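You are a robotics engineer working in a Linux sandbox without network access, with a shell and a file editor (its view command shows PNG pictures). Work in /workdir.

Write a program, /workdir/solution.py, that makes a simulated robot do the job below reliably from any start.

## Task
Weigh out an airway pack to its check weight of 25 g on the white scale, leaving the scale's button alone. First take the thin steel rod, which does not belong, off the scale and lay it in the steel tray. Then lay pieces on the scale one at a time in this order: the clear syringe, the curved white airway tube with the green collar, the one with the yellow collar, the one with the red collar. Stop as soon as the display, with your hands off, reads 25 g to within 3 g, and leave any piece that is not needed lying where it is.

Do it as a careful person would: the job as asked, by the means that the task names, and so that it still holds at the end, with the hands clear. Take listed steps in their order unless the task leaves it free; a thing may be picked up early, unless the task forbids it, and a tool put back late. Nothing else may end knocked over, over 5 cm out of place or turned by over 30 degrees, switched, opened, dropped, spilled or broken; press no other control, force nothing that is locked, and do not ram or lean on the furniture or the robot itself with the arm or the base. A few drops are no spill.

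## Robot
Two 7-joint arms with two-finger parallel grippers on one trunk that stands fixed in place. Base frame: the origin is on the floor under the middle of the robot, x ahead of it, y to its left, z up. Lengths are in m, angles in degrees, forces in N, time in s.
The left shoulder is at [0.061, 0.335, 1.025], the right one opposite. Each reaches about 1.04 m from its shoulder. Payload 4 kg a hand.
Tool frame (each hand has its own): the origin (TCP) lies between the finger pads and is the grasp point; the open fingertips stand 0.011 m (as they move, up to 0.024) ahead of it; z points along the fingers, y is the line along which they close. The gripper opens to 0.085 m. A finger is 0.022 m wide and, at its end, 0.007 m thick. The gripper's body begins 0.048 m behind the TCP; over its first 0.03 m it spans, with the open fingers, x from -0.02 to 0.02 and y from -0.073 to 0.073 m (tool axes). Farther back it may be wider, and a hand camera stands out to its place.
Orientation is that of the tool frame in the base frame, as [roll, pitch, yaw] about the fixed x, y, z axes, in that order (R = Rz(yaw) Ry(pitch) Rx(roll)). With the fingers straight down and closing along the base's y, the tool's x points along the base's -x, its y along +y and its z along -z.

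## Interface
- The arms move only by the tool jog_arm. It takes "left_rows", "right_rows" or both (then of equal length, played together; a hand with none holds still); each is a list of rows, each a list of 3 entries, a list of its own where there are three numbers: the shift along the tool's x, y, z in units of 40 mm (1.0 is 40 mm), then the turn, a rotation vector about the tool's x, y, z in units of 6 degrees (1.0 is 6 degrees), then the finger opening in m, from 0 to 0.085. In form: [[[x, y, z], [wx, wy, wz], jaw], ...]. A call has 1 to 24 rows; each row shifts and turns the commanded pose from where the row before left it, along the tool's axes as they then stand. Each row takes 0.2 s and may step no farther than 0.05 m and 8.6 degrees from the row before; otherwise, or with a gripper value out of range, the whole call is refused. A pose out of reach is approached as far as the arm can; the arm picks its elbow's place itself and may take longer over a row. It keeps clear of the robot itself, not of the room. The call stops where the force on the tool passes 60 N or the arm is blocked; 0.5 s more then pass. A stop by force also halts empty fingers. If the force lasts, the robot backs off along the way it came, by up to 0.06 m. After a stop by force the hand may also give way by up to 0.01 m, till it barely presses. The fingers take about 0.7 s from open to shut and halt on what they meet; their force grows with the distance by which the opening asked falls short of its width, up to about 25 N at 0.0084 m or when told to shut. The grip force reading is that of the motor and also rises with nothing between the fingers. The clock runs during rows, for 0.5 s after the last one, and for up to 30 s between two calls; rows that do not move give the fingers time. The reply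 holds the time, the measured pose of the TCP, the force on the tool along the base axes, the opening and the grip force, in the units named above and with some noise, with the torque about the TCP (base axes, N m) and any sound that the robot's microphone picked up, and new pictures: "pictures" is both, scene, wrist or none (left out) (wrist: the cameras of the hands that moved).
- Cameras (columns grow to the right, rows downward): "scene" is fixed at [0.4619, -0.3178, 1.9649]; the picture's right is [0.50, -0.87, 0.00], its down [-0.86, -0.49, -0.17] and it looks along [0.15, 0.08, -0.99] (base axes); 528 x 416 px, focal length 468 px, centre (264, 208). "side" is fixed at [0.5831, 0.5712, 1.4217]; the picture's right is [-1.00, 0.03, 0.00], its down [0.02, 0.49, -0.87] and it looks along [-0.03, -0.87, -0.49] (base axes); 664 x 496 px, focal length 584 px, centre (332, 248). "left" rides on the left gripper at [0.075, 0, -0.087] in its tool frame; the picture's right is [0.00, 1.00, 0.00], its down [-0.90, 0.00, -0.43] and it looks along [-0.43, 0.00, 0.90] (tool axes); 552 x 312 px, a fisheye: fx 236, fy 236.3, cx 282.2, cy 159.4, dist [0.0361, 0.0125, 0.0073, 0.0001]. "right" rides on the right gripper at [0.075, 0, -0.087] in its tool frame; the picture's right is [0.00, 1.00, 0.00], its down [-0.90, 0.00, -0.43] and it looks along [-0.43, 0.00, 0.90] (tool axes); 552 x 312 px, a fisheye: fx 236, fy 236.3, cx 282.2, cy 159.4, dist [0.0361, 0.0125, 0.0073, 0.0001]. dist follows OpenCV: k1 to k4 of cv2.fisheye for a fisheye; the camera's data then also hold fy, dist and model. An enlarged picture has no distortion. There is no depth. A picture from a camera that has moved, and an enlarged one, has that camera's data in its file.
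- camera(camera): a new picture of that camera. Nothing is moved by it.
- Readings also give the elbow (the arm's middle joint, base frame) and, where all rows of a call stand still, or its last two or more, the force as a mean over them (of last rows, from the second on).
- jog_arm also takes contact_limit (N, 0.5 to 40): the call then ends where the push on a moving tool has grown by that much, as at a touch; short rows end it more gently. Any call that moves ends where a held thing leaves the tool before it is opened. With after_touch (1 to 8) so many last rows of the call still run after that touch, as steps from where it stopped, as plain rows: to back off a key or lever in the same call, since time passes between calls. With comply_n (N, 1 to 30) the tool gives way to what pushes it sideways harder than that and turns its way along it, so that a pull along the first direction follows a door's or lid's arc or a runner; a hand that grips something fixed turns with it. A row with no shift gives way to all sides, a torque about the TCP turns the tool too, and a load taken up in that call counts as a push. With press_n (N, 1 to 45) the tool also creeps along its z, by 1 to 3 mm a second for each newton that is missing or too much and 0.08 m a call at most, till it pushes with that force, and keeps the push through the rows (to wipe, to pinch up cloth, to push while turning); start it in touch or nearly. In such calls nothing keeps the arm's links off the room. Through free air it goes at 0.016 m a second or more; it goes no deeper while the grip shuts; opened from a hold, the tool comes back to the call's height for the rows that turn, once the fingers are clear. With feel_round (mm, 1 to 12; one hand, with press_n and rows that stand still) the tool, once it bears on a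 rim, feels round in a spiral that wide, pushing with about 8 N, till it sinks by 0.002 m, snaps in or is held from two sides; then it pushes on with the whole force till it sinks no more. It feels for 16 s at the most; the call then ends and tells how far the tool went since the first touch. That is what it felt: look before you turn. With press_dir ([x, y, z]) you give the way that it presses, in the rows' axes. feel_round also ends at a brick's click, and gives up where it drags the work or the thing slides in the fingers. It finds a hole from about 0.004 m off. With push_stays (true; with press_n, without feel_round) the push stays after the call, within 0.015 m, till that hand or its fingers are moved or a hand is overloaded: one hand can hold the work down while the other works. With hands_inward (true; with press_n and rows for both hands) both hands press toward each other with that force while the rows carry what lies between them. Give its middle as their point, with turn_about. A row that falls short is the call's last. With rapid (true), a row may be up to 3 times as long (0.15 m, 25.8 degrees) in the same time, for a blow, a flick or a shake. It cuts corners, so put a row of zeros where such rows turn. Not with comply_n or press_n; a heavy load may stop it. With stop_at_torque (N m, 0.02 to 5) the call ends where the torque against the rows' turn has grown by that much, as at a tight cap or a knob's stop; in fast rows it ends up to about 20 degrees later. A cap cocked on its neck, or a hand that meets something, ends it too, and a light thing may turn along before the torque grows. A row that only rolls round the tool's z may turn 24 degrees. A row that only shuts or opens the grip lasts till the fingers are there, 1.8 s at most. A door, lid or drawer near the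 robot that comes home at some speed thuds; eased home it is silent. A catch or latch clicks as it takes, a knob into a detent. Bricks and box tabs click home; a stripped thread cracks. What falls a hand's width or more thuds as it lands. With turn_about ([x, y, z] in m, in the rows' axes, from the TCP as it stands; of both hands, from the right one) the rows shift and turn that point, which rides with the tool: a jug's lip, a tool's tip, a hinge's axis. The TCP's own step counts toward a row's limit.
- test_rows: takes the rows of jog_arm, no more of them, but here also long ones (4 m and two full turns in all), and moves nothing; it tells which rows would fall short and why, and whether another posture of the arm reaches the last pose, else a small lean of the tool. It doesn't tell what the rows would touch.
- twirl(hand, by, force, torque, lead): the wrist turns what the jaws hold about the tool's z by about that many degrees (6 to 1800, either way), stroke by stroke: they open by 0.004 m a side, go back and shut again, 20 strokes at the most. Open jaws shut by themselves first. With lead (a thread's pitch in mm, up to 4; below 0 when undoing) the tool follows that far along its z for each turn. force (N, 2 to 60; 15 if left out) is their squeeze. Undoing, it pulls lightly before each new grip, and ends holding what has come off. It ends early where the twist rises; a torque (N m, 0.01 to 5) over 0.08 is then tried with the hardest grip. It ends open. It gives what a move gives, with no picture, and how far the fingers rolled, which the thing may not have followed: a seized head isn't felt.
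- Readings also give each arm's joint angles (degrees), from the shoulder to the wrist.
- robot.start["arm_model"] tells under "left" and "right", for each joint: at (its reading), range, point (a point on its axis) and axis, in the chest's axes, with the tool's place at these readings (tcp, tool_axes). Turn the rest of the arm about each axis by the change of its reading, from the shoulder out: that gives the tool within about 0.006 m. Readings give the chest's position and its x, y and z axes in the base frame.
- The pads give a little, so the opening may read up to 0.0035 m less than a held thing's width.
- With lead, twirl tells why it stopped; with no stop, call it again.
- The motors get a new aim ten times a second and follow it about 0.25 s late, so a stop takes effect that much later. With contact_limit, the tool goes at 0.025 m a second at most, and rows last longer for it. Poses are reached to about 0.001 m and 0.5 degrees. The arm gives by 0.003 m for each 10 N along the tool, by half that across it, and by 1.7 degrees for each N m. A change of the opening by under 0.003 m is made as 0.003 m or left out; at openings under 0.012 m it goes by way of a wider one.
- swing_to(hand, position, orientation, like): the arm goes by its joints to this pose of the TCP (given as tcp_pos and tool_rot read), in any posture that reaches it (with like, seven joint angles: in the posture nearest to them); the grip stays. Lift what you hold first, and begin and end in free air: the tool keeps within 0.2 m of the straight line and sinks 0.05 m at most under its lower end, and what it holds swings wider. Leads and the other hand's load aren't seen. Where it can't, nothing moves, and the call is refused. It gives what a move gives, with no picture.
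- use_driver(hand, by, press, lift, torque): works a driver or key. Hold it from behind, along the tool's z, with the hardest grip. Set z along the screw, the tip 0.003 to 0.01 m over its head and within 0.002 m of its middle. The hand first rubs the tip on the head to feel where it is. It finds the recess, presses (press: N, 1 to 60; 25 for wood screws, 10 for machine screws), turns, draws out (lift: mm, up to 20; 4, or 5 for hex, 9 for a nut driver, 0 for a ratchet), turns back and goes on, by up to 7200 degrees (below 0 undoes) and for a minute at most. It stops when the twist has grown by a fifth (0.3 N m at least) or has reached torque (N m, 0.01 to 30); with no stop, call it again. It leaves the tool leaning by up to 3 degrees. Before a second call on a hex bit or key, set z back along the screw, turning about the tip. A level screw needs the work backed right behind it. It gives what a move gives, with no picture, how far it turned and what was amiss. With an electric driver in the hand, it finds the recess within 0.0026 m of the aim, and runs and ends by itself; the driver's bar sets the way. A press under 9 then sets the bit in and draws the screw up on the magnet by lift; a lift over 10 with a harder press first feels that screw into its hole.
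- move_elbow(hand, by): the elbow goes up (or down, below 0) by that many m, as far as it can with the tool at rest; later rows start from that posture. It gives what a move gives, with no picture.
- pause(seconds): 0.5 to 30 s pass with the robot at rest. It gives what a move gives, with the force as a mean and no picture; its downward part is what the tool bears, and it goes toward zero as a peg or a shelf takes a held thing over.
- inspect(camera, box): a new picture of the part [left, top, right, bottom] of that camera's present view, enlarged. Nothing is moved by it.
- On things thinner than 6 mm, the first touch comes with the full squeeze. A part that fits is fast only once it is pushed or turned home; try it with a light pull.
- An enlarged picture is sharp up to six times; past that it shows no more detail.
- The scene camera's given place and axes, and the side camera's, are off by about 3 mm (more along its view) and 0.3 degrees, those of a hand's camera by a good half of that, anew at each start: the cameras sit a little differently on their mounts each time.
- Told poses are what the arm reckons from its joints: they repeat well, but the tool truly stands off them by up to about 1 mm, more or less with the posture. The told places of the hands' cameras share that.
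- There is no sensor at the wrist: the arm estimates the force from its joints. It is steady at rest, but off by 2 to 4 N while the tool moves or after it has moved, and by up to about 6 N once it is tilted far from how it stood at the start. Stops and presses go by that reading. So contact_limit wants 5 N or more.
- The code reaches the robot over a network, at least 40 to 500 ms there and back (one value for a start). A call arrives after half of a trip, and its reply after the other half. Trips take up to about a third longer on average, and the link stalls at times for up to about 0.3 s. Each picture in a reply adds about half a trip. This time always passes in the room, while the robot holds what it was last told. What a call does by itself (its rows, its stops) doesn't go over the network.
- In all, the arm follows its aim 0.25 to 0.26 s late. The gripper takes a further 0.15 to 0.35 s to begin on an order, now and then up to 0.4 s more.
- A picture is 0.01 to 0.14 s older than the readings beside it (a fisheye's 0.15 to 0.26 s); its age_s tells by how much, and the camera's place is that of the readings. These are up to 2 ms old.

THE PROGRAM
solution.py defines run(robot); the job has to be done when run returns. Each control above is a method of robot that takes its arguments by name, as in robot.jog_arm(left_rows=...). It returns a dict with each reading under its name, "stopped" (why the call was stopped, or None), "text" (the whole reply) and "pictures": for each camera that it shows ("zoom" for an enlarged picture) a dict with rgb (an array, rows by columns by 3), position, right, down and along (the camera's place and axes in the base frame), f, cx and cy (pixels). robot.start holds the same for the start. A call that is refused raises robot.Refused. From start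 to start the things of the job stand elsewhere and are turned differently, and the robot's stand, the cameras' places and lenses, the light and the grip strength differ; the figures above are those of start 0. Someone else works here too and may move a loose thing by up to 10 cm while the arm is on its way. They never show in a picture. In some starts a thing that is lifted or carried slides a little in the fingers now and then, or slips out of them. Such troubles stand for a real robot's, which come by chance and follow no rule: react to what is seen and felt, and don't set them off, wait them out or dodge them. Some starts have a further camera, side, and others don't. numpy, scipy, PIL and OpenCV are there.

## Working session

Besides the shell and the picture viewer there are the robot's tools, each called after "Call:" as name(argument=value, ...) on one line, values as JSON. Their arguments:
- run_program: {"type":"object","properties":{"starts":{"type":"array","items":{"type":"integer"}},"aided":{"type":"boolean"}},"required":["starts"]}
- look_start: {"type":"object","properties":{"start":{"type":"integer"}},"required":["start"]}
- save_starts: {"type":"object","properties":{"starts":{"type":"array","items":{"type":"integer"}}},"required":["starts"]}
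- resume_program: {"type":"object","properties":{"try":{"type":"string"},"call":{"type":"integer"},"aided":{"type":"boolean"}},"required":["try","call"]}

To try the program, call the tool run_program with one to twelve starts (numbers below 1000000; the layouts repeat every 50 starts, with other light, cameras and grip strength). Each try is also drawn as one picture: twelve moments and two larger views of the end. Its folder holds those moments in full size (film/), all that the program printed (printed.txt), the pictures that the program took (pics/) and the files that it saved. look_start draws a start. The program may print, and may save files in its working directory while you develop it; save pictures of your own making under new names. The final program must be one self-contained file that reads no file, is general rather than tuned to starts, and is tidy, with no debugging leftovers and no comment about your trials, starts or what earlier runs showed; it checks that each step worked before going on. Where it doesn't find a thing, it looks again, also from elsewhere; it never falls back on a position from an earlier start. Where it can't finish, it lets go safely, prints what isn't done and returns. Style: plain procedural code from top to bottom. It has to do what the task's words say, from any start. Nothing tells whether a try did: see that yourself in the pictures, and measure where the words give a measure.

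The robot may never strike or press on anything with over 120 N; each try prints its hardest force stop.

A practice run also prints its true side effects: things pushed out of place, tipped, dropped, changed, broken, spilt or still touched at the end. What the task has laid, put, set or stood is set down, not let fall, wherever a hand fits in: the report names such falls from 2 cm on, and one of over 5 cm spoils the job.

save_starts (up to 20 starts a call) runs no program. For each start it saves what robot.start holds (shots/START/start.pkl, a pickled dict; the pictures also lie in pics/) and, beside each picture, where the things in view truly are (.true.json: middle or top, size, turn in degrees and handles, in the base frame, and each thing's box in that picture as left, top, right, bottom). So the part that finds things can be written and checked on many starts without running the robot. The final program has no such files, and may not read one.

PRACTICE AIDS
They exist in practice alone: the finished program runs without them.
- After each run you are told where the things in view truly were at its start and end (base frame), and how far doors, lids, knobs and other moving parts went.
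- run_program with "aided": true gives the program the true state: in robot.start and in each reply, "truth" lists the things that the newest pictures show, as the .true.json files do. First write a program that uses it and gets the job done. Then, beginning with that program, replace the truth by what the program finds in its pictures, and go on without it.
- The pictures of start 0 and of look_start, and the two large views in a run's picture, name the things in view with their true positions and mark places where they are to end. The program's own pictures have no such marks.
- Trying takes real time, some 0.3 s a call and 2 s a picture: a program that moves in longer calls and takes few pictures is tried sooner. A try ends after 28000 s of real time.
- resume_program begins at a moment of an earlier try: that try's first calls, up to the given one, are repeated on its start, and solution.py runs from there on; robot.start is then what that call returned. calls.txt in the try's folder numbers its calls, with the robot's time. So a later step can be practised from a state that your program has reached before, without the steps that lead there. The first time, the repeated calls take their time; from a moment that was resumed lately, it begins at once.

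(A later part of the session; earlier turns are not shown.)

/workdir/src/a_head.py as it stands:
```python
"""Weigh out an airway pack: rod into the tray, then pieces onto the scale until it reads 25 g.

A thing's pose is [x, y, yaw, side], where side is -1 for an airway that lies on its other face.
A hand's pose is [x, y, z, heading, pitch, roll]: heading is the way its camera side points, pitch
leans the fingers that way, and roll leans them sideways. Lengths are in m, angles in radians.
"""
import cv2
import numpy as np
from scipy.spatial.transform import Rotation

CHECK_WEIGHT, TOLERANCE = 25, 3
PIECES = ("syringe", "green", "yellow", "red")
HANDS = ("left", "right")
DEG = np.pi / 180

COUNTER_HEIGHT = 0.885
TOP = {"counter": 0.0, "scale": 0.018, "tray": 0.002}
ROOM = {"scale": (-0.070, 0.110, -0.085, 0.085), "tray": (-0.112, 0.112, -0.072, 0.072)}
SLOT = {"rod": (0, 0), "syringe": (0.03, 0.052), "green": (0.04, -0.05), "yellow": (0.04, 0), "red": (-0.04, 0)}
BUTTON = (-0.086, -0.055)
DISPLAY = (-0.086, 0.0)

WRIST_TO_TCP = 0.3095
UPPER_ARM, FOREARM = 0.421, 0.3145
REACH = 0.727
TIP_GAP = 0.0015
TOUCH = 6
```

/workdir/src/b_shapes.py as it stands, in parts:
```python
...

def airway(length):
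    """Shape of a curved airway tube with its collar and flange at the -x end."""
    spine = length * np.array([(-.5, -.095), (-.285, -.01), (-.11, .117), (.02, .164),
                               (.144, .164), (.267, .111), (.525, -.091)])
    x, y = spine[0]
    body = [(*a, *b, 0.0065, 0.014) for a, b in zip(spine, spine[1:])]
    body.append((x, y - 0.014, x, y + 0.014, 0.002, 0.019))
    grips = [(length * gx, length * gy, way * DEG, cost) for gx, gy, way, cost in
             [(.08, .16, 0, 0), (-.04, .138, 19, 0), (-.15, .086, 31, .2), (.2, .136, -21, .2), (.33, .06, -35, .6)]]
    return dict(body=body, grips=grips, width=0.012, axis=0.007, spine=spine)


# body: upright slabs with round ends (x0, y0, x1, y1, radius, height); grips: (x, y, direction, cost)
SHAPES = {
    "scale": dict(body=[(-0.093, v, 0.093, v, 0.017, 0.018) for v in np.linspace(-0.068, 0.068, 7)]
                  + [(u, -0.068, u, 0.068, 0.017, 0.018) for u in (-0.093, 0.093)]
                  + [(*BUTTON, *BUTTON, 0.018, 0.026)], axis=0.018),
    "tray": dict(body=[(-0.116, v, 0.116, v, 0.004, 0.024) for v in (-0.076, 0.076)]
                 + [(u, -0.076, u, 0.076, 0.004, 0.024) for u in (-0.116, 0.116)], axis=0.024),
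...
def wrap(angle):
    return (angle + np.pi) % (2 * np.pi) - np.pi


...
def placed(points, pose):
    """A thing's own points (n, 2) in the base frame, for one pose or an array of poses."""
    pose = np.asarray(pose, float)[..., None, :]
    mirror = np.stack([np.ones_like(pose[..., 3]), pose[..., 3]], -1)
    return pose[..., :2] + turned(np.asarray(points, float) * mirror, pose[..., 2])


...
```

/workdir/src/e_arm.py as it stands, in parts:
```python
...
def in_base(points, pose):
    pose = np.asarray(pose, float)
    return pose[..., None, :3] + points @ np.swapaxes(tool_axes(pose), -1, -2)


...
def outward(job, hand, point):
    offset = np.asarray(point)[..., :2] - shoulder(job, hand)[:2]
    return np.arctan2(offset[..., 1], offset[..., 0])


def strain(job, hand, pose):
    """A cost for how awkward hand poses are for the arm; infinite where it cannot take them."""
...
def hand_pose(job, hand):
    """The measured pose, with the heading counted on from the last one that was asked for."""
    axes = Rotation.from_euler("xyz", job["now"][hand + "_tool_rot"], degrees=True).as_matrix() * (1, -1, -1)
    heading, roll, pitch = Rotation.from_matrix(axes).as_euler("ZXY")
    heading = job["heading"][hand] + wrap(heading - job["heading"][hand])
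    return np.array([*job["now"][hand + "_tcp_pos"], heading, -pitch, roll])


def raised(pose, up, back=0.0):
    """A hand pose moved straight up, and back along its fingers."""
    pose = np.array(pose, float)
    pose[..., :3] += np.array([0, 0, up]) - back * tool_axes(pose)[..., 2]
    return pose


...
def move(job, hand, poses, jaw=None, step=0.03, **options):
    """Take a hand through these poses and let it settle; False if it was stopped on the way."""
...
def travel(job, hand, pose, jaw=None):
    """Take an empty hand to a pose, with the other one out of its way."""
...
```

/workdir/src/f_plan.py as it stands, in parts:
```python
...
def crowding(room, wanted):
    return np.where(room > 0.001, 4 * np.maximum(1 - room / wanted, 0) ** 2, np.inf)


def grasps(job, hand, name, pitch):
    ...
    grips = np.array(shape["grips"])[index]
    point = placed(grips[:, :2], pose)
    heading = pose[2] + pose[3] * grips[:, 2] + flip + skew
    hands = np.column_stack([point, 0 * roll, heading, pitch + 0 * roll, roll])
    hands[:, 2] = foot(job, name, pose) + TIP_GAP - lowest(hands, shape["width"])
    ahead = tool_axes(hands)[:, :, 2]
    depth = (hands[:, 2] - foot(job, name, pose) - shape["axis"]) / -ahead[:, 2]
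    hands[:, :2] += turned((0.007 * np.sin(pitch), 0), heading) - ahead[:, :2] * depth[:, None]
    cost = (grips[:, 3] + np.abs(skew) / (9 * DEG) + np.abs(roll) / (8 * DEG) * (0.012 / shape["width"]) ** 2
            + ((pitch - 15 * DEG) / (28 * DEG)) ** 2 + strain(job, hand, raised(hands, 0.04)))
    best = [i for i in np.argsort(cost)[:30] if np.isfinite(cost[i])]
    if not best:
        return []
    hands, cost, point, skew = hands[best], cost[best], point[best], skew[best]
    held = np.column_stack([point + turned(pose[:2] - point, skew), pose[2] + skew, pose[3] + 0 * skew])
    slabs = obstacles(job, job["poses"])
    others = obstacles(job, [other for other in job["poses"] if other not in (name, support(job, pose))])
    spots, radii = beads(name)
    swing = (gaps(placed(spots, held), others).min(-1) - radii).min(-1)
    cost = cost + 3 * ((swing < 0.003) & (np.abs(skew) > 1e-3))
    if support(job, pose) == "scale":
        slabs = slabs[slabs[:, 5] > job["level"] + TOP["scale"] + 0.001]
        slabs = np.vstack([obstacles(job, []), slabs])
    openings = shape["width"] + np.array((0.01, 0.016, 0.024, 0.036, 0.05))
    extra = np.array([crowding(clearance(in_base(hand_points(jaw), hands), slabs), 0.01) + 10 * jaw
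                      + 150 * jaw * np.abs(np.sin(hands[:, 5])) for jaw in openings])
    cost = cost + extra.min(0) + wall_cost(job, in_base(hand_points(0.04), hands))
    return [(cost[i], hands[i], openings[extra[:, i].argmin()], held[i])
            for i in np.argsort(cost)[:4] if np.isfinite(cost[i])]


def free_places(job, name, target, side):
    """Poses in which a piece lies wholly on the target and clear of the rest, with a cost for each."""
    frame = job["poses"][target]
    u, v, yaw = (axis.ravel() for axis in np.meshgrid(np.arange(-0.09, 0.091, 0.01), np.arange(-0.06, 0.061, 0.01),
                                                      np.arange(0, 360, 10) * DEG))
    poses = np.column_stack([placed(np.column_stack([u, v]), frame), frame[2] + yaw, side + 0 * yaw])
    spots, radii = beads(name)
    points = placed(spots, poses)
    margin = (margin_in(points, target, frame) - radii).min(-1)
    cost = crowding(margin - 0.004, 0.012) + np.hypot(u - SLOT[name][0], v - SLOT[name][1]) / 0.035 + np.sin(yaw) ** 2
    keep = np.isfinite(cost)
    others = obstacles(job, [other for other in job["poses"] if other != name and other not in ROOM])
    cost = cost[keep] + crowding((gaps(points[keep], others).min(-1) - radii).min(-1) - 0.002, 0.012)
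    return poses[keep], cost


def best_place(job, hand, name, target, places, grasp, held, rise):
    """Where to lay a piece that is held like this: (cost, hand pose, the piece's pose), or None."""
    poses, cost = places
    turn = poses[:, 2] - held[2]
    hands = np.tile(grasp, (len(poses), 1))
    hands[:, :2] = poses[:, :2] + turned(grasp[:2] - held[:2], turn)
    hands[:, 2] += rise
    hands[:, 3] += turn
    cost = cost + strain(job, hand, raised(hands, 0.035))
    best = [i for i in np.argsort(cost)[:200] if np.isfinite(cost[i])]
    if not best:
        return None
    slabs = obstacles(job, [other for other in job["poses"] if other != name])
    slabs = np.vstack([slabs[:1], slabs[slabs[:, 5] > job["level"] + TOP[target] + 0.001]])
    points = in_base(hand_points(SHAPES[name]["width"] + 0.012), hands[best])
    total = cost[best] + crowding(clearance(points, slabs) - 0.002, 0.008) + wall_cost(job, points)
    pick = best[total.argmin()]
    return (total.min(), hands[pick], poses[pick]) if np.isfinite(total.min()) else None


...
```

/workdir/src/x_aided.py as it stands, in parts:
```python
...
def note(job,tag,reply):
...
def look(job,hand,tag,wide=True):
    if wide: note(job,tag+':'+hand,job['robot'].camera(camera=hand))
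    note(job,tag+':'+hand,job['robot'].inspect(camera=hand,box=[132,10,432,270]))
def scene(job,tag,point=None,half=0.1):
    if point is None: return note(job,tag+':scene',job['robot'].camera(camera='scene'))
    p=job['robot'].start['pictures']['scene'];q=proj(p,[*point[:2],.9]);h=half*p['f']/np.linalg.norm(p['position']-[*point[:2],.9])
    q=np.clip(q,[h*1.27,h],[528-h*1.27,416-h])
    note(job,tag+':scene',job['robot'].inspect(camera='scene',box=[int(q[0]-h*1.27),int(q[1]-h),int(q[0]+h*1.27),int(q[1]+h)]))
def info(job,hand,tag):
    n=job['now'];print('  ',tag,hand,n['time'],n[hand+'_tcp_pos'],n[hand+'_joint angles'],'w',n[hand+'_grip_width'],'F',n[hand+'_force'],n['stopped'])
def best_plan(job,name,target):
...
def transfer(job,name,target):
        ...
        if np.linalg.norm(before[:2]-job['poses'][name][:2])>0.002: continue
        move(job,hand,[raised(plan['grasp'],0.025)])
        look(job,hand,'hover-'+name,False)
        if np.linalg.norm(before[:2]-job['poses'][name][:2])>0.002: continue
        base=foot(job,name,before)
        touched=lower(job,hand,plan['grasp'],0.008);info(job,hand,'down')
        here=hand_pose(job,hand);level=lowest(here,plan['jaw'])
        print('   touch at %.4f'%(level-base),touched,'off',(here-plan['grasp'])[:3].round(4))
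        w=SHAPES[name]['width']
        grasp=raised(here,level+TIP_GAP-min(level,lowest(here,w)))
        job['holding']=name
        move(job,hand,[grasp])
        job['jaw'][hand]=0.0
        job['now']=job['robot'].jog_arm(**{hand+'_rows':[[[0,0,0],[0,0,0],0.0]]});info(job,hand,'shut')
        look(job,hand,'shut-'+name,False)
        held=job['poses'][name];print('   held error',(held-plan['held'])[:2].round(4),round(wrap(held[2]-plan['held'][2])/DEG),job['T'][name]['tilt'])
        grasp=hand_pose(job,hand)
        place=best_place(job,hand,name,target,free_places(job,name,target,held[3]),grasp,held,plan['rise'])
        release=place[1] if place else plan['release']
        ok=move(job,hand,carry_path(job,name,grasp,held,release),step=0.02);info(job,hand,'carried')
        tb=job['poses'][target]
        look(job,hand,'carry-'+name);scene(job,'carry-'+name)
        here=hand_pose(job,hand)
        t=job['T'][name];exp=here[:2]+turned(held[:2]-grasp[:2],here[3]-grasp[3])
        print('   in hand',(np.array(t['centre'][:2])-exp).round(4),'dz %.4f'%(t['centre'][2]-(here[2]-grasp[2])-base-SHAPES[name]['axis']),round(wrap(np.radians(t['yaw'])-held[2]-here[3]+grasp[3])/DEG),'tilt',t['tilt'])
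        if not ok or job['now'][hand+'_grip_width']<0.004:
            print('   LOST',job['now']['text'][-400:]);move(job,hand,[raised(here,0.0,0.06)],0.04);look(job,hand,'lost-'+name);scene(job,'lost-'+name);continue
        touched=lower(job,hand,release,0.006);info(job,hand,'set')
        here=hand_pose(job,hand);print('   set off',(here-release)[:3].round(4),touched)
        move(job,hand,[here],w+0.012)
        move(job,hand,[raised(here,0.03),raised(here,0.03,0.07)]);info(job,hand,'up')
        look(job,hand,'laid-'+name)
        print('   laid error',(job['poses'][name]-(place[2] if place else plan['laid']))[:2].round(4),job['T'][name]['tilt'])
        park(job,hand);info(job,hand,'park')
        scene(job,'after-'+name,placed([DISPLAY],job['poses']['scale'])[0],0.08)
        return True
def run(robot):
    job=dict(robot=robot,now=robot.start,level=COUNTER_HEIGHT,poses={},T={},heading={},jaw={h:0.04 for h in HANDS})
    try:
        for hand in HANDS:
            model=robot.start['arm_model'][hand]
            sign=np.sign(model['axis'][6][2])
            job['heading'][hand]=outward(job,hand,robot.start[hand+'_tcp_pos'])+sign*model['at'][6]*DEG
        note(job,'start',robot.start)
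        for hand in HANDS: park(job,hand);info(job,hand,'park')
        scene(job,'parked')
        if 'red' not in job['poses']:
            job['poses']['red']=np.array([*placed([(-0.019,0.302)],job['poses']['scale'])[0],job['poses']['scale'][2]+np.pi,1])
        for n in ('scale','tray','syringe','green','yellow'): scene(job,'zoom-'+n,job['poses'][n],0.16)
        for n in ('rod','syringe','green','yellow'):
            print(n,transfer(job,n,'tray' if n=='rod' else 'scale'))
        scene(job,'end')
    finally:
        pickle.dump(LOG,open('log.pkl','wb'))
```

View /workdir/v/o.png

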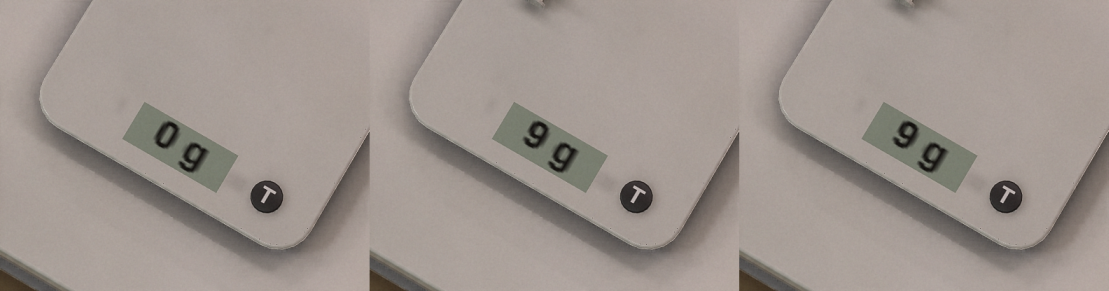

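```bash
cd /workdir && python3 - <<'E'
import re
s=open('src/b_shapes.py').read()
a=s.index('def airway(');b=s.index('# body: upright')
s=s[:a]+'''def airway(length):
    """Shape of a curved airway tube with its collar and flange at the -x end; it is taken across its whole bow."""
    spine = length * np.array([(-.5, -.095), (-.285, -.01), (-.11, .117), (.02, .164),
                               (.144, .164), (.267, .111), (.525, -.091)])
    low, high = spine[0] - (0, 0.013), spine[0] + (0, 0.013)
    body = [(*spine[a], *spine[b], 0.0065, 0.015) for a, b in ((2, 3), (3, 4), (4, 5), (5, 6), (0, 6), (0, 2), (1, 5))]
    body += [(*a, *b, 0.002, 0.018) for a, b in ((low, high), (low, spine[6] - 0.003), (high, spine[3] + (0, 0.004)))]
    grips = [(x, 0.12 * x, 7 * DEG, cost) for x, cost in ((0.004, 0), (-0.002, 0.3), (0.01, 0.3))]
    return dict(body=body, grips=grips, width=0.012 + 0.29 * length, axis=0.007, spine=spine)


'''+s[b:]
open('src/b_shapes.py','w').write(s)
s=open('src/f_plan.py').read()
s=s.replace('np.array((0.01, 0.016, 0.024, 0.036, 0.05))','np.array((0.01, 0.016, 0.024, 0.032, 0.042))')
s=s.replace("np.abs(roll) / (8 * DEG) * (0.012 / shape[\"width\"]) ** 2","np.abs(roll) / (8 * DEG) * (0.6 + 40 * shape[\"width\"]) ** 2 / 2")
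s+='''

def vantage(job, point):
    """Hand poses, the easiest first, from which a hand's camera has a point of the counter in open view."""
    options = []
    for hand in HANDS:
        pitch, turn = (axis.ravel() for axis in np.meshgrid(np.arange(0, 51, 10) * DEG, np.arange(-60, 61, 15) * DEG))
        poses = np.column_stack([0 * pitch, 0 * pitch, job["level"] + 0.13 + 0 * pitch,
                                 outward(job, hand, point) + turn, pitch, 0 * pitch])
        eye, ahead = np.moveaxis(in_base(np.array([(0.075, 0, -0.087), (-0.125, 0, 0.893)]), poses), 1, 0)
        ray = ahead - eye
        poses[:, :2] = point - (eye + ray * ((job["level"] - eye[:, 2]) / ray[:, 2])[:, None])[:, :2]
        cost = strain(job, hand, poses) + ((pitch - 20 * DEG) / (20 * DEG)) ** 2 + np.abs(turn) * 0.3
        if "scale" in job["poses"]:
            cost += 0.5 * np.abs(wrap(poses[:, 3] - job["poses"]["scale"][2]))
        cost += np.linalg.norm(poses[:, :2] - hand_pose(job, hand)[:2], axis=1)
        options += [(cost[i], hand, poses[i]) for i in np.argsort(cost)[:2] if np.isfinite(cost[i])]
    return [option[1:] for option in sorted(options, key=lambda option: option[0])]
'''
open('src/f_plan.py','w').write(s)
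s=open('src/x_aided.py').read()
s=s.replace("""        w=SHAPES[name]['width']
""","""        w=SHAPES[name]['width']
        if level-base>0.007:
            print('   HIGH TOUCH');move(job,hand,[raised(here,0.04)]);continue
""")
s=s.replace("move(job,hand,[here],w+0.012)","move(job,hand,[here],max(w,job['now'][hand+'_grip_width'])+0.012)")
s=s.replace("""        for n in ('scale','tray','syringe','green','yellow'): scene(job,'zoom-'+n,job['poses'][n],0.16)
""","""        scene(job,'zoom-scale',job['poses']['scale'],0.16)
        for v in (0.24,-0.33): scene(job,'zoom-tile',placed([(0.02,v)],job['poses']['scale'])[0],0.22)
        scene(job,'before',placed([DISPLAY],job['poses']['scale'])[0],0.08)
        for v in (0.2,-0.35,0):
            for hand,pose in vantage(job,placed([(0.04,v)],job['poses']['scale'])[0])[:1]:
                ok=travel(job,hand,pose,0.07);info(job,hand,'survey %s'%ok)
                note(job,'survey:'+hand,robot.inspect(camera=hand,box=[82,0,482,260]))
""")
s=s.replace("""    if wide: note(job,tag+':'+hand,job['robot'].camera(camera=hand))
    note(job,tag+':'+hand,job['robot'].inspect(camera=hand,box=[132,10,432,270]))""","""    note(job,tag+':'+hand,job['robot'].inspect(camera=hand,box=[102,0,462,300]))""")
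s=s.replace("look(job,hand,'carry-'+name);scene(job,'carry-'+name)","look(job,hand,'carry-'+name)")
s=s.replace("print('   LOST',job['now']['text'][-400:])","print('   LOST',job['now']['stopped'],job['now']['text'][:200])")
s=s.replace("n[hand+'_force'],n['stopped'])","n[hand+'_force'],(n['stopped'] or '')[:90])")
open('src/x_aided.py','w').write(s)
E
cat src/a_head.py src/b_shapes.py src/e_arm.py src/f_plan.py src/x_aided.py > solution.py; timeout 500 python3 t_plan.py
```

```text
0 rod r c1.9 p15 r0 k0 j33 | syr l c2.4 p30 r0 k0 j40 | gre r c2.7 p15 r0 k0 j59 | yel r c6.8 p15 r0 k0 j62 | red NONE 2.8s
1 rod r c3.1 p35 r0 k0 j33 | syr l c2.2 p20 r0 k0 j40 | gre r c2.2 p20 r0 k0 j59 | yel l c6.8 p15 r0 k0 j62 | red NONE 2.4s
2 rod r c2.1 p20 r0 k0 j33 | syr r c3.4 p45 r0 k0 j48 | gre l c2.5 p25 r0 k0 j59 | yel l c8.8 p15 r0 k0 j62 | red NONE 2.5s
3 rod r c2.4 p25 r0 k0 j33 | syr r c4.1 p50 r0 k0 j40 | gre l c2.4 p25 r0 k0 j59 | yel r c8.2 p10 r0 k0 j54 | red NONE 2.6s
4 rod r c2.3 p30 r0 k0 j33 | syr r c3.8 p45 r0 k0 j40 | gre r c2.6 p20 r0 k0 j59 | yel l c8.7 p40 r0 k0 j62 | red NONE 2.2s
5 rod r c2.2 p25 r0 k0 j33 | syr l c2.1 p15 r0 k0 j32 | gre r c2.3 p15 r0 k0 j59 | yel l c6.9 p10 r0 k0 j62 | red NONE 2.6s
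6 rod r c1.9 p15 r0 k0 j33 | syr r c2.1 p25 r0 k0 j40 | gre r c2.4 p15 r0 k0 j59 | yel r c7.0 p15 r0 k0 j62 | red NONE 2.8s
7 rod l c2.5 p30 r0 k0 j33 | syr l c4.7 p40 r0 k10 j48 | gre l c2.1 p15 r0 k0 j59 | yel l c9.2 p15 r0 k0 j62 | red NONE 1.9s
8 rod r c3.0 p35 r0 k0 j33 | syr l c2.7 p35 r0 k0 j40 | gre r c2.2 p15 r0 k0 j59 | yel r c6.9 p10 r0 k0 j62 | red NONE 2.6s
9 rod l c3.9 p40 r0 k0 j33 | syr l c4.6 p40 r0 k-10 j48 | gre l c2.5 p15 r0 k0 j59 | yel l c4.5 p15 r0 k0 j62 | red NONE 1.8s
10 rod r c2.3 p15 r0 k0 j33 | syr l c2.2 p25 r0 k0 j40 | gre r c2.1 p15 r0 k0 j59 | yel l c7.5 p20 r0 k0 j62 | red NONE 2.5s
11 rod r c2.3 p30 r0 k0 j33 | syr l c2.7 p20 r0 k0 j40 | gre r c2.3 p20 r0 k0 j59 | yel r c7.3 p30 r0 k0 j62 | red NONE 2.4s
12 rod r c1.9 p15 r0 k0 j33 | syr l c2.3 p25 r0 k0 j40 | gre r c2.3 p15 r0 k0 j59 | yel l c6.9 p15 r0 k0 j62 | red NONE 2.5s
13 rod r c1.9 p20 r0 k0 j33 | syr l c2.4 p15 r0 k0 j40 | gre l c2.8 p25 r0 k0 j51 | yel l c7.5 p15 r0 k0 j62 | red NONE 2.8s
14 rod r c2.3 p25 r0 k0 j33 | syr l c2.2 p25 r0 k0 j40 | gre r c2.3 p15 r0 k0 j59 | yel l c7.4 p20 r0 k0 j62 | red NONE 2.6s
15 rod r c1.9 p15 r0 k0 j33 | syr r c3.2 p40 r0 k0 j40 | gre r c2.7 p15 r0 k0 j59 | yel r c7.1 p15 r0 k0 j62 | red NONE 2.9s
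16 rod r c2.3 p25 r0 k0 j33 | syr l c3.5 p45 r0 k0 j48 | gre r c2.5 p20 r0 k0 j59 | yel r c7.4 p25 r0 k0 j62 | red NONE 2.5s
17 rod r c2.1 p20 r0 k0 j33 | syr r c2.1 p15 r0 k0 j32 | gre r c2.8 p15 r0 k0 j59 | yel r c6.7 p15 r0 k0 j62 | red NONE 2.8s
18 rod r c2.5 p25 r0 k0 j33 | syr r c12.5 p50 r0 k-40 j58 | gre r c2.7 p20 r0 k0 j59 | yel r c8.2 p30 r0 k0 j62 | red NONE 2.4s
19 rod r c2.0 p25 r0 k0 j33 | syr l c2.3 p20 r0 k0 j40 | gre r c2.2 p15 r0 k0 j59 | yel l c7.5 p15 r0 k0 j62 | red NONE 2.4s
20 rod r c2.2 p20 r0 k0 j33 | syr l c2.4 p30 r0 k0 j40 | gre r c2.8 p20 r0 k0 j59 | yel r c4.7 p25 r0 k0 j62 | red NONE 2.2s
21 rod l c5.7 p50 r0 k0 j33 | syr l c7.1 p15 r8 k0 j40 | gre l c3.2 p35 r0 k0 j59 | yel l c5.3 p15 r0 k0 j62 | red NONE 2.5s
22 rod r c2.1 p30 r0 k0 j33 | syr r c2.6 p35 r0 k0 j40 | gre r c2.2 p15 r0 k0 j59 | yel r c7.1 p20 r0 k0 j62 | red NONE 2.4s
23 rod r c2.0 p20 r0 k0 j33 | syr l c2.1 p15 r0 k0 j40 | gre l c2.4 p25 r0 k0 j59 | yel l c6.5 p15 r0 k0 j62 | red NONE 2.8s
24 rod r c2.4 p30 r0 k0 j33 | syr r c3.5 p45 r0 k0 j48 | gre r c2.4 p15 r0 k0 j59 | yel l c7.3 p15 r0 k0 j62 | red NONE 2.6s
25 rod r c2.9 p30 r0 k0 j33 | syr r c3.5 p45 r0 k0 j40 | gre r c2.5 p15 r0 k0 j59 | yel r c10.0 p50 r0 k-10 j62 | red NONE 1.2s
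26 rod r c2.1 p25 r0 k0 j33 | syr l c2.3 p25 r0 k0 j40 | gre r c2.3 p20 r0 k0 j59 | yel l c6.9 p35 r0 k0 j62 | red NONE 2.1s
27 rod r c2.0 p20 r0 k0 j33 | syr l c3.8 p45 r0 k0 j48 | gre r c2.4 p15 r0 k0 j59 | yel r c7.2 p15 r0 k0 j62 | red NONE 2.8s
28 rod r c2.2 p15 r0 k0 j33 | syr l c3.1 p35 r0 k0 j40 | gre r c2.4 p15 r0 k0 j59 | yel r c6.1 p15 r0 k0 j62 | red NONE 3.0s
29 rod r c2.3 p25 r0 k0 j33 | syr l c2.5 p15 r0 k0 j40 | gre r c2.3 p20 r0 k0 j59 | yel r c6.6 p20 r0 k0 j62 | red NONE 2.6s
30 rod r c2.0 p15 r0 k0 j33 | syr l c7.0 p45 r0 k20 j58 | gre r c2.6 p15 r0 k0 j59 | yel r c4.9 p15 r0 k0 j62 | red NONE 2.8s
31 rod l c4.2 p50 r0 k0 j33 | syr l c2.5 p15 r0 k0 j40 | gre l c2.6 p25 r0 k0 j59 | yel l c4.6 p15 r0 k0 j62 | red NONE 2.3s
32 rod r c2.2 p15 r0 k0 j33 | syr l c7.7 p45 r0 k20 j48 | gre r c2.3 p15 r0 k0 j59 | yel r c7.2 p15 r0 k0 j62 | red NONE 2.7s
33 rod r c2.4 p25 r0 k0 j33 | syr l c4.9 p40 r0 k10 j48 | gre r c2.1 p15 r0 k0 j59 | yel l c4.7 p15 r0 k0 j62 | red NONE 2.1s
34 rod r c1.9 p15 r0 k0 j33 | syr l c3.3 p40 r0 k0 j40 | gre r c2.6 p15 r0 k0 j59 | yel r c5.9 p15 r0 k0 j62 | red NONE 2.7s
35 rod r c2.3 p25 r0 k0 j33 | syr l c2.1 p15 r0 k0 j40 | gre l c2.4 p20 r0 k0 j59 | yel r c7.6 p25 r0 k0 j62 | red NONE 2.5s
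36 rod r c2.0 p20 r0 k0 j33 | syr r c2.5 p35 r0 k0 j40 | gre r c2.4 p15 r0 k0 j59 | yel r c7.1 p15 r0 k0 j62 | red NONE 2.8s
37 rod r c2.0 p20 r0 k0 j33 | syr l c2.2 p20 r0 k0 j32 | gre l c2.6 p30 r0 k0 j59 | yel l c7.2 p15 r0 k0 j62 | red NONE 2.3s
38 rod l c3.4 p40 r0 k0 j33 | syr l c2.1 p15 r0 k0 j40 | gre l c2.3 p15 r0 k0 j59 | yel l c6.7 p15 r0 k0 j62 | red NONE 2.4s
39 rod r c1.9 p15 r0 k0 j33 | syr l c2.6 p30 r0 k0 j40 | gre l c2.4 p25 r0 k0 j59 | yel l c7.5 p15 r0 k0 j62 | red NONE 2.5s
```

```bash
cd /workdir && python3 - <<'E'
s=open('src/a_head.py').read()
s=s.replace('SLOT = {"rod": (0, 0), "syringe": (0.03, 0.052), "green": (0.04, -0.05), "yellow": (0.04, 0), "red": (-0.04, 0)}','SLOT = {"rod": (0, 0, 0), "syringe": (0.045, 0, 0), "green": (0.045, 0.05, 0), "yellow": (0.045, 0.05, 0),\n        "red": (-0.045, 0.02, 90 * DEG)}')
open('src/a_head.py','w').write(s)
s=open('src/f_plan.py').read()
s=s.replace("""np.meshgrid(np.arange(-0.09, 0.091, 0.01), np.arange(-0.06, 0.061, 0.01),
                                                      np.arange(0, 360, 10) * DEG))""","""np.meshgrid(np.arange(-0.05, 0.071, 0.005), np.arange(-0.06, 0.061, 0.005),
                                                      np.arange(0, 360, 10) * DEG))""")
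s=s.replace("""    cost = crowding(margin - 0.004, 0.012) + np.hypot(u - SLOT[name][0], v - SLOT[name][1]) / 0.035 + np.sin(yaw) ** 2
""","""    slot_u, slot_v, slot_yaw = SLOT[name]
    cost = (crowding(margin - 0.002, 0.012) + np.hypot(u - slot_u, np.abs(v) - slot_v) / 0.025
            + 3 * np.sin(yaw - slot_yaw) ** 2)
""")
s=s.replace("np.argsort(cost)[:200]","np.argsort(cost)[:300]")
open('src/f_plan.py','w').write(s)
E
cat src/a_head.py src/b_shapes.py src/e_arm.py src/f_plan.py src/x_aided.py > solution.py; timeout 570 python3 t_plan.py
```

```text
0 rod r c2.0 p15 r0 k0 j33 | syr l c2.9 p30 r0 k0 j40 | gre r c3.7 p15 r0 k0 j59 | yel r c5.3 p20 r0 k0 j62 | red r c6.3 p35 r0 k0 j65 10.0s
1 rod r c3.9 p35 r0 k0 j33 | syr l c2.3 p20 r0 k0 j40 | gre r c2.8 p20 r0 k0 j59 | yel l c3.7 p10 r0 k0 j62 | red l c5.3 p15 r0 k0 j65 5.7s
2 rod r c2.1 p20 r0 k0 j33 | syr r c3.5 p45 r0 k0 j48 | gre l c3.2 p25 r0 k0 j59 | yel l c3.6 p20 r0 k0 j62 | red l c6.6 p5 r0 k0 j65 6.1s
3 rod r c2.6 p30 r0 k0 j33 | syr r c4.2 p50 r0 k0 j40 | gre r c3.1 p15 r0 k0 j59 | yel r c4.8 p20 r0 k0 j54 | red l c6.9 p20 r0 k0 j65 5.8s
4 rod r c2.5 p30 r0 k0 j33 | syr r c4.0 p45 r0 k0 j40 | gre r c3.2 p20 r0 k0 j59 | yel l c4.6 p45 r0 k0 j62 | red r c8.2 p35 r0 k0 j65 5.5s
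5 rod r c2.4 p30 r0 k0 j33 | syr l c2.2 p20 r0 k0 j32 | gre r c3.3 p30 r0 k0 j59 | yel r c4.6 p15 r0 k0 j62 | red l c5.7 p5 r0 k0 j65 7.5s
6 rod r c1.9 p15 r0 k0 j33 | syr r c2.3 p25 r0 k0 j40 | gre r c3.0 p15 r0 k0 j59 | yel r c4.0 p15 r0 k0 j62 | red l c5.2 p20 r0 k0 j65 7.5s
7 rod l c2.8 p30 r0 k0 j33 | syr l c4.6 p40 r0 k10 j48 | gre l c2.8 p15 r0 k0 j59 | yel l c4.0 p15 r0 k0 j62 | red l c8.3 p5 r0 k0 j65 5.8s
8 rod r c3.8 p35 r0 k0 j33 | syr l c2.8 p35 r0 k0 j40 | gre r c2.9 p15 r0 k0 j59 | yel r c3.9 p20 r0 k0 j62 | red l c5.5 p20 r0 k0 j65 7.8s
9 rod l c4.2 p40 r0 k0 j33 | syr l c4.7 p40 r0 k-10 j48 | gre l c3.0 p15 r0 k0 j59 | yel l c3.4 p15 r0 k0 j62 | red l c7.4 p15 r0 k0 j65 5.3s
10 rod r c2.4 p20 r0 k0 j33 | syr l c2.3 p25 r0 k0 j40 | gre r c2.8 p15 r0 k0 j59 | yel r c4.1 p20 r0 k0 j62 | red l c5.6 p20 r0 k0 j65 7.0s
11 rod r c2.4 p30 r0 k0 j33 | syr l c2.7 p20 r0 k0 j40 | gre r c2.9 p20 r0 k0 j59 | yel l c4.0 p15 r0 k0 j62 | red l c5.7 p15 r0 k0 j65 5.8s
12 rod r c1.9 p15 r0 k0 j33 | syr l c2.3 p25 r0 k0 j40 | gre r c3.1 p25 r0 k0 j59 | yel l c4.3 p25 r0 k0 j62 | red l c8.2 p40 r0 k0 j65 7.9s
13 rod r c1.9 p20 r0 k0 j33 | syr l c2.6 p20 r0 k0 j40 | gre l c3.4 p25 r0 k0 j51 | yel l c3.9 p15 r0 k0 j62 | red l c5.2 p5 r0 k0 j65 7.1s
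14 rod r c2.5 p30 r0 k0 j33 | syr l c2.2 p25 r0 k0 j40 | gre r c3.0 p15 r0 k0 j59 | yel l c4.6 p20 r0 k0 j62 | red l c5.3 p10 r0 k0 j65 7.5s
15 rod r c1.9 p15 r0 k0 j33 | syr r c3.3 p40 r0 k0 j40 | gre r c3.3 p15 r0 k0 j59 | yel r c4.0 p15 r0 k0 j62 | red l c5.4 p35 r0 k0 j65 7.8s
16 rod r c2.6 p30 r0 k0 j33 | syr l c3.6 p45 r0 k0 j48 | gre r c3.2 p20 r0 k0 j59 | yel r c4.8 p25 r0 k0 j62 | red l c5.5 p35 r0 k0 j65 7.8s
17 rod r c2.3 p25 r0 k0 j33 | syr r c2.2 p15 r0 k0 j32 | gre r c3.3 p20 r0 k0 j59 | yel r c3.5 p15 r0 k0 j62 | red r c7.8 p25 r0 k0 j65 6.9s
18 rod r c3.1 p25 r0 k0 j33 | syr r c12.5 p50 r0 k-40 j58 | gre r c3.2 p25 r0 k0 j59 | yel r c4.2 p30 r0 k0 j62 | red l c5.4 p35 r0 k0 j65 6.5s
19 rod r c2.0 p25 r0 k0 j33 | syr l c2.4 p20 r0 k0 j40 | gre r c2.8 p15 r0 k0 j59 | yel l c4.0 p15 r0 k0 j62 | red l c5.2 p5 r0 k0 j65 5.6s
20 rod r c2.3 p20 r0 k0 j33 | syr l c2.8 p35 r0 k0 j40 | gre r c3.5 p20 r0 k0 j59 | yel r c4.8 p25 r0 k0 j62 | red l c5.3 p30 r0 k0 j65 7.6s
21 rod l c6.8 p50 r0 k0 j33 | syr l c7.6 p20 r8 k0 j40 | gre l c4.1 p30 r0 k0 j59 | yel l c4.2 p30 r0 k0 j62 | red l c9.4 p15 r0 k0 j65 8.1s
22 rod r c2.1 p30 r0 k0 j33 | syr r c2.7 p35 r0 k0 j40 | gre r c2.8 p15 r0 k0 j59 | yel r c4.1 p25 r0 k0 j62 | red l c5.5 p35 r0 k0 j65 6.2s
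23 rod r c2.0 p20 r0 k0 j33 | syr l c2.2 p20 r0 k0 j40 | gre l c2.9 p20 r0 k0 j59 | yel l c4.4 p20 r0 k0 j62 | red l c5.7 p5 r0 k0 j65 6.7s
24 rod r c2.7 p30 r0 k0 j33 | syr r c3.6 p45 r0 k0 j48 | gre r c2.9 p20 r0 k0 j59 | yel r c4.0 p20 r0 k0 j62 | red l c5.7 p20 r0 k0 j65 7.3s
25 rod r c3.0 p30 r0 k0 j33 | syr r c3.4 p40 r0 k0 j40 | gre r c3.2 p15 r0 k0 j59 | yel r c6.5 p50 r0 k-10 j62 | red NONE 4.0s
26 rod r c2.1 p25 r0 k0 j33 | syr l c2.3 p25 r0 k0 j40 | gre l c3.1 p20 r0 k0 j59 | yel l c3.5 p20 r0 k0 j62 | red l c8.3 p0 r0 k0 j65 6.1s
27 rod r c2.1 p20 r0 k0 j33 | syr l c3.9 p45 r0 k0 j48 | gre r c3.1 p15 r0 k0 j59 | yel r c4.5 p10 r0 k0 j62 | red l c5.4 p35 r0 k0 j65 7.3s
28 rod r c2.3 p15 r0 k0 j33 | syr l c3.3 p40 r0 k0 j40 | gre r c3.4 p20 r0 k0 j59 | yel r c3.7 p15 r0 k0 j62 | red r c10.0 p50 r0 k0 j65 8.1s
29 rod r c2.6 p30 r0 k0 j33 | syr l c2.6 p15 r0 k0 j40 | gre r c3.4 p20 r0 k0 j59 | yel l c4.6 p10 r0 k0 j62 | red l c5.2 p5 r0 k0 j65 8.0s
30 rod r c2.1 p15 r0 k0 j33 | syr r c7.4 p30 r-8 k-10 j40 | gre r c3.2 p15 r0 k0 j59 | yel r c4.2 p15 r0 k0 j62 | red l c5.3 p35 r0 k0 j65 7.4s
31 rod l c5.1 p50 r0 k0 j33 | syr l c2.6 p15 r0 k0 j40 | gre l c3.1 p25 r0 k0 j59 | yel l c3.6 p15 r0 k0 j62 | red l c6.8 p15 r0 k0 j65 6.2s
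32 rod r c2.2 p15 r0 k0 j33 | syr l c7.7 p45 r0 k20 j48 | gre r c2.9 p20 r0 k0 j59 | yel l c4.3 p35 r0 k0 j62 | red l c6.7 p15 r0 k0 j65 7.7s
33 rod r c2.6 p25 r0 k0 j33 | syr l c5.0 p40 r0 k10 j48 | gre r c2.8 p15 r0 k0 j59 | yel l c4.7 p20 r0 k0 j62 | red l c5.1 p10 r0 k0 j65 7.1s
34 rod r c1.9 p15 r0 k0 j33 | syr l c4.0 p45 r0 k0 j48 | gre r c3.6 p15 r0 k0 j59 | yel r c6.7 p15 r0 k0 j62 | red r c5.5 p25 r0 k0 j65 9.6s
35 rod r c2.4 p25 r0 k0 j33 | syr l c2.2 p15 r0 k0 j40 | gre l c3.0 p20 r0 k0 j59 | yel l c4.3 p10 r0 k0 j62 | red l c6.2 p25 r0 k0 j65 6.8s
36 rod r c2.1 p20 r0 k0 j33 | syr r c2.5 p35 r0 k0 j40 | gre r c3.0 p15 r0 k0 j59 | yel r c4.0 p15 r0 k0 j62 | red l c4.8 p25 r0 k0 j65 7.4s
37 rod r c2.0 p20 r0 k0 j33 | syr l c2.2 p20 r0 k0 j32 | gre l c3.2 p30 r0 k0 j59 | yel l c3.7 p15 r0 k0 j62 | red l c5.2 p15 r0 k0 j65 5.6s
38 rod l c3.6 p45 r0 k0 j33 | syr l c2.2 p15 r0 k0 j40 | gre l c3.0 p15 r0 k0 j59 | yel l c3.9 p10 r0 k0 j62 | red l c5.1 p20 r0 k0 j65 6.2s
39 rod r c1.9 p15 r0 k0 j33 | syr l c2.7 p30 r0 k0 j40 | gre l c3.1 p25 r0 k0 j59 | yel l c4.2 p20 r0 k0 j62 | red l c6.2 p25 r0 k0 j65 8.0s
```

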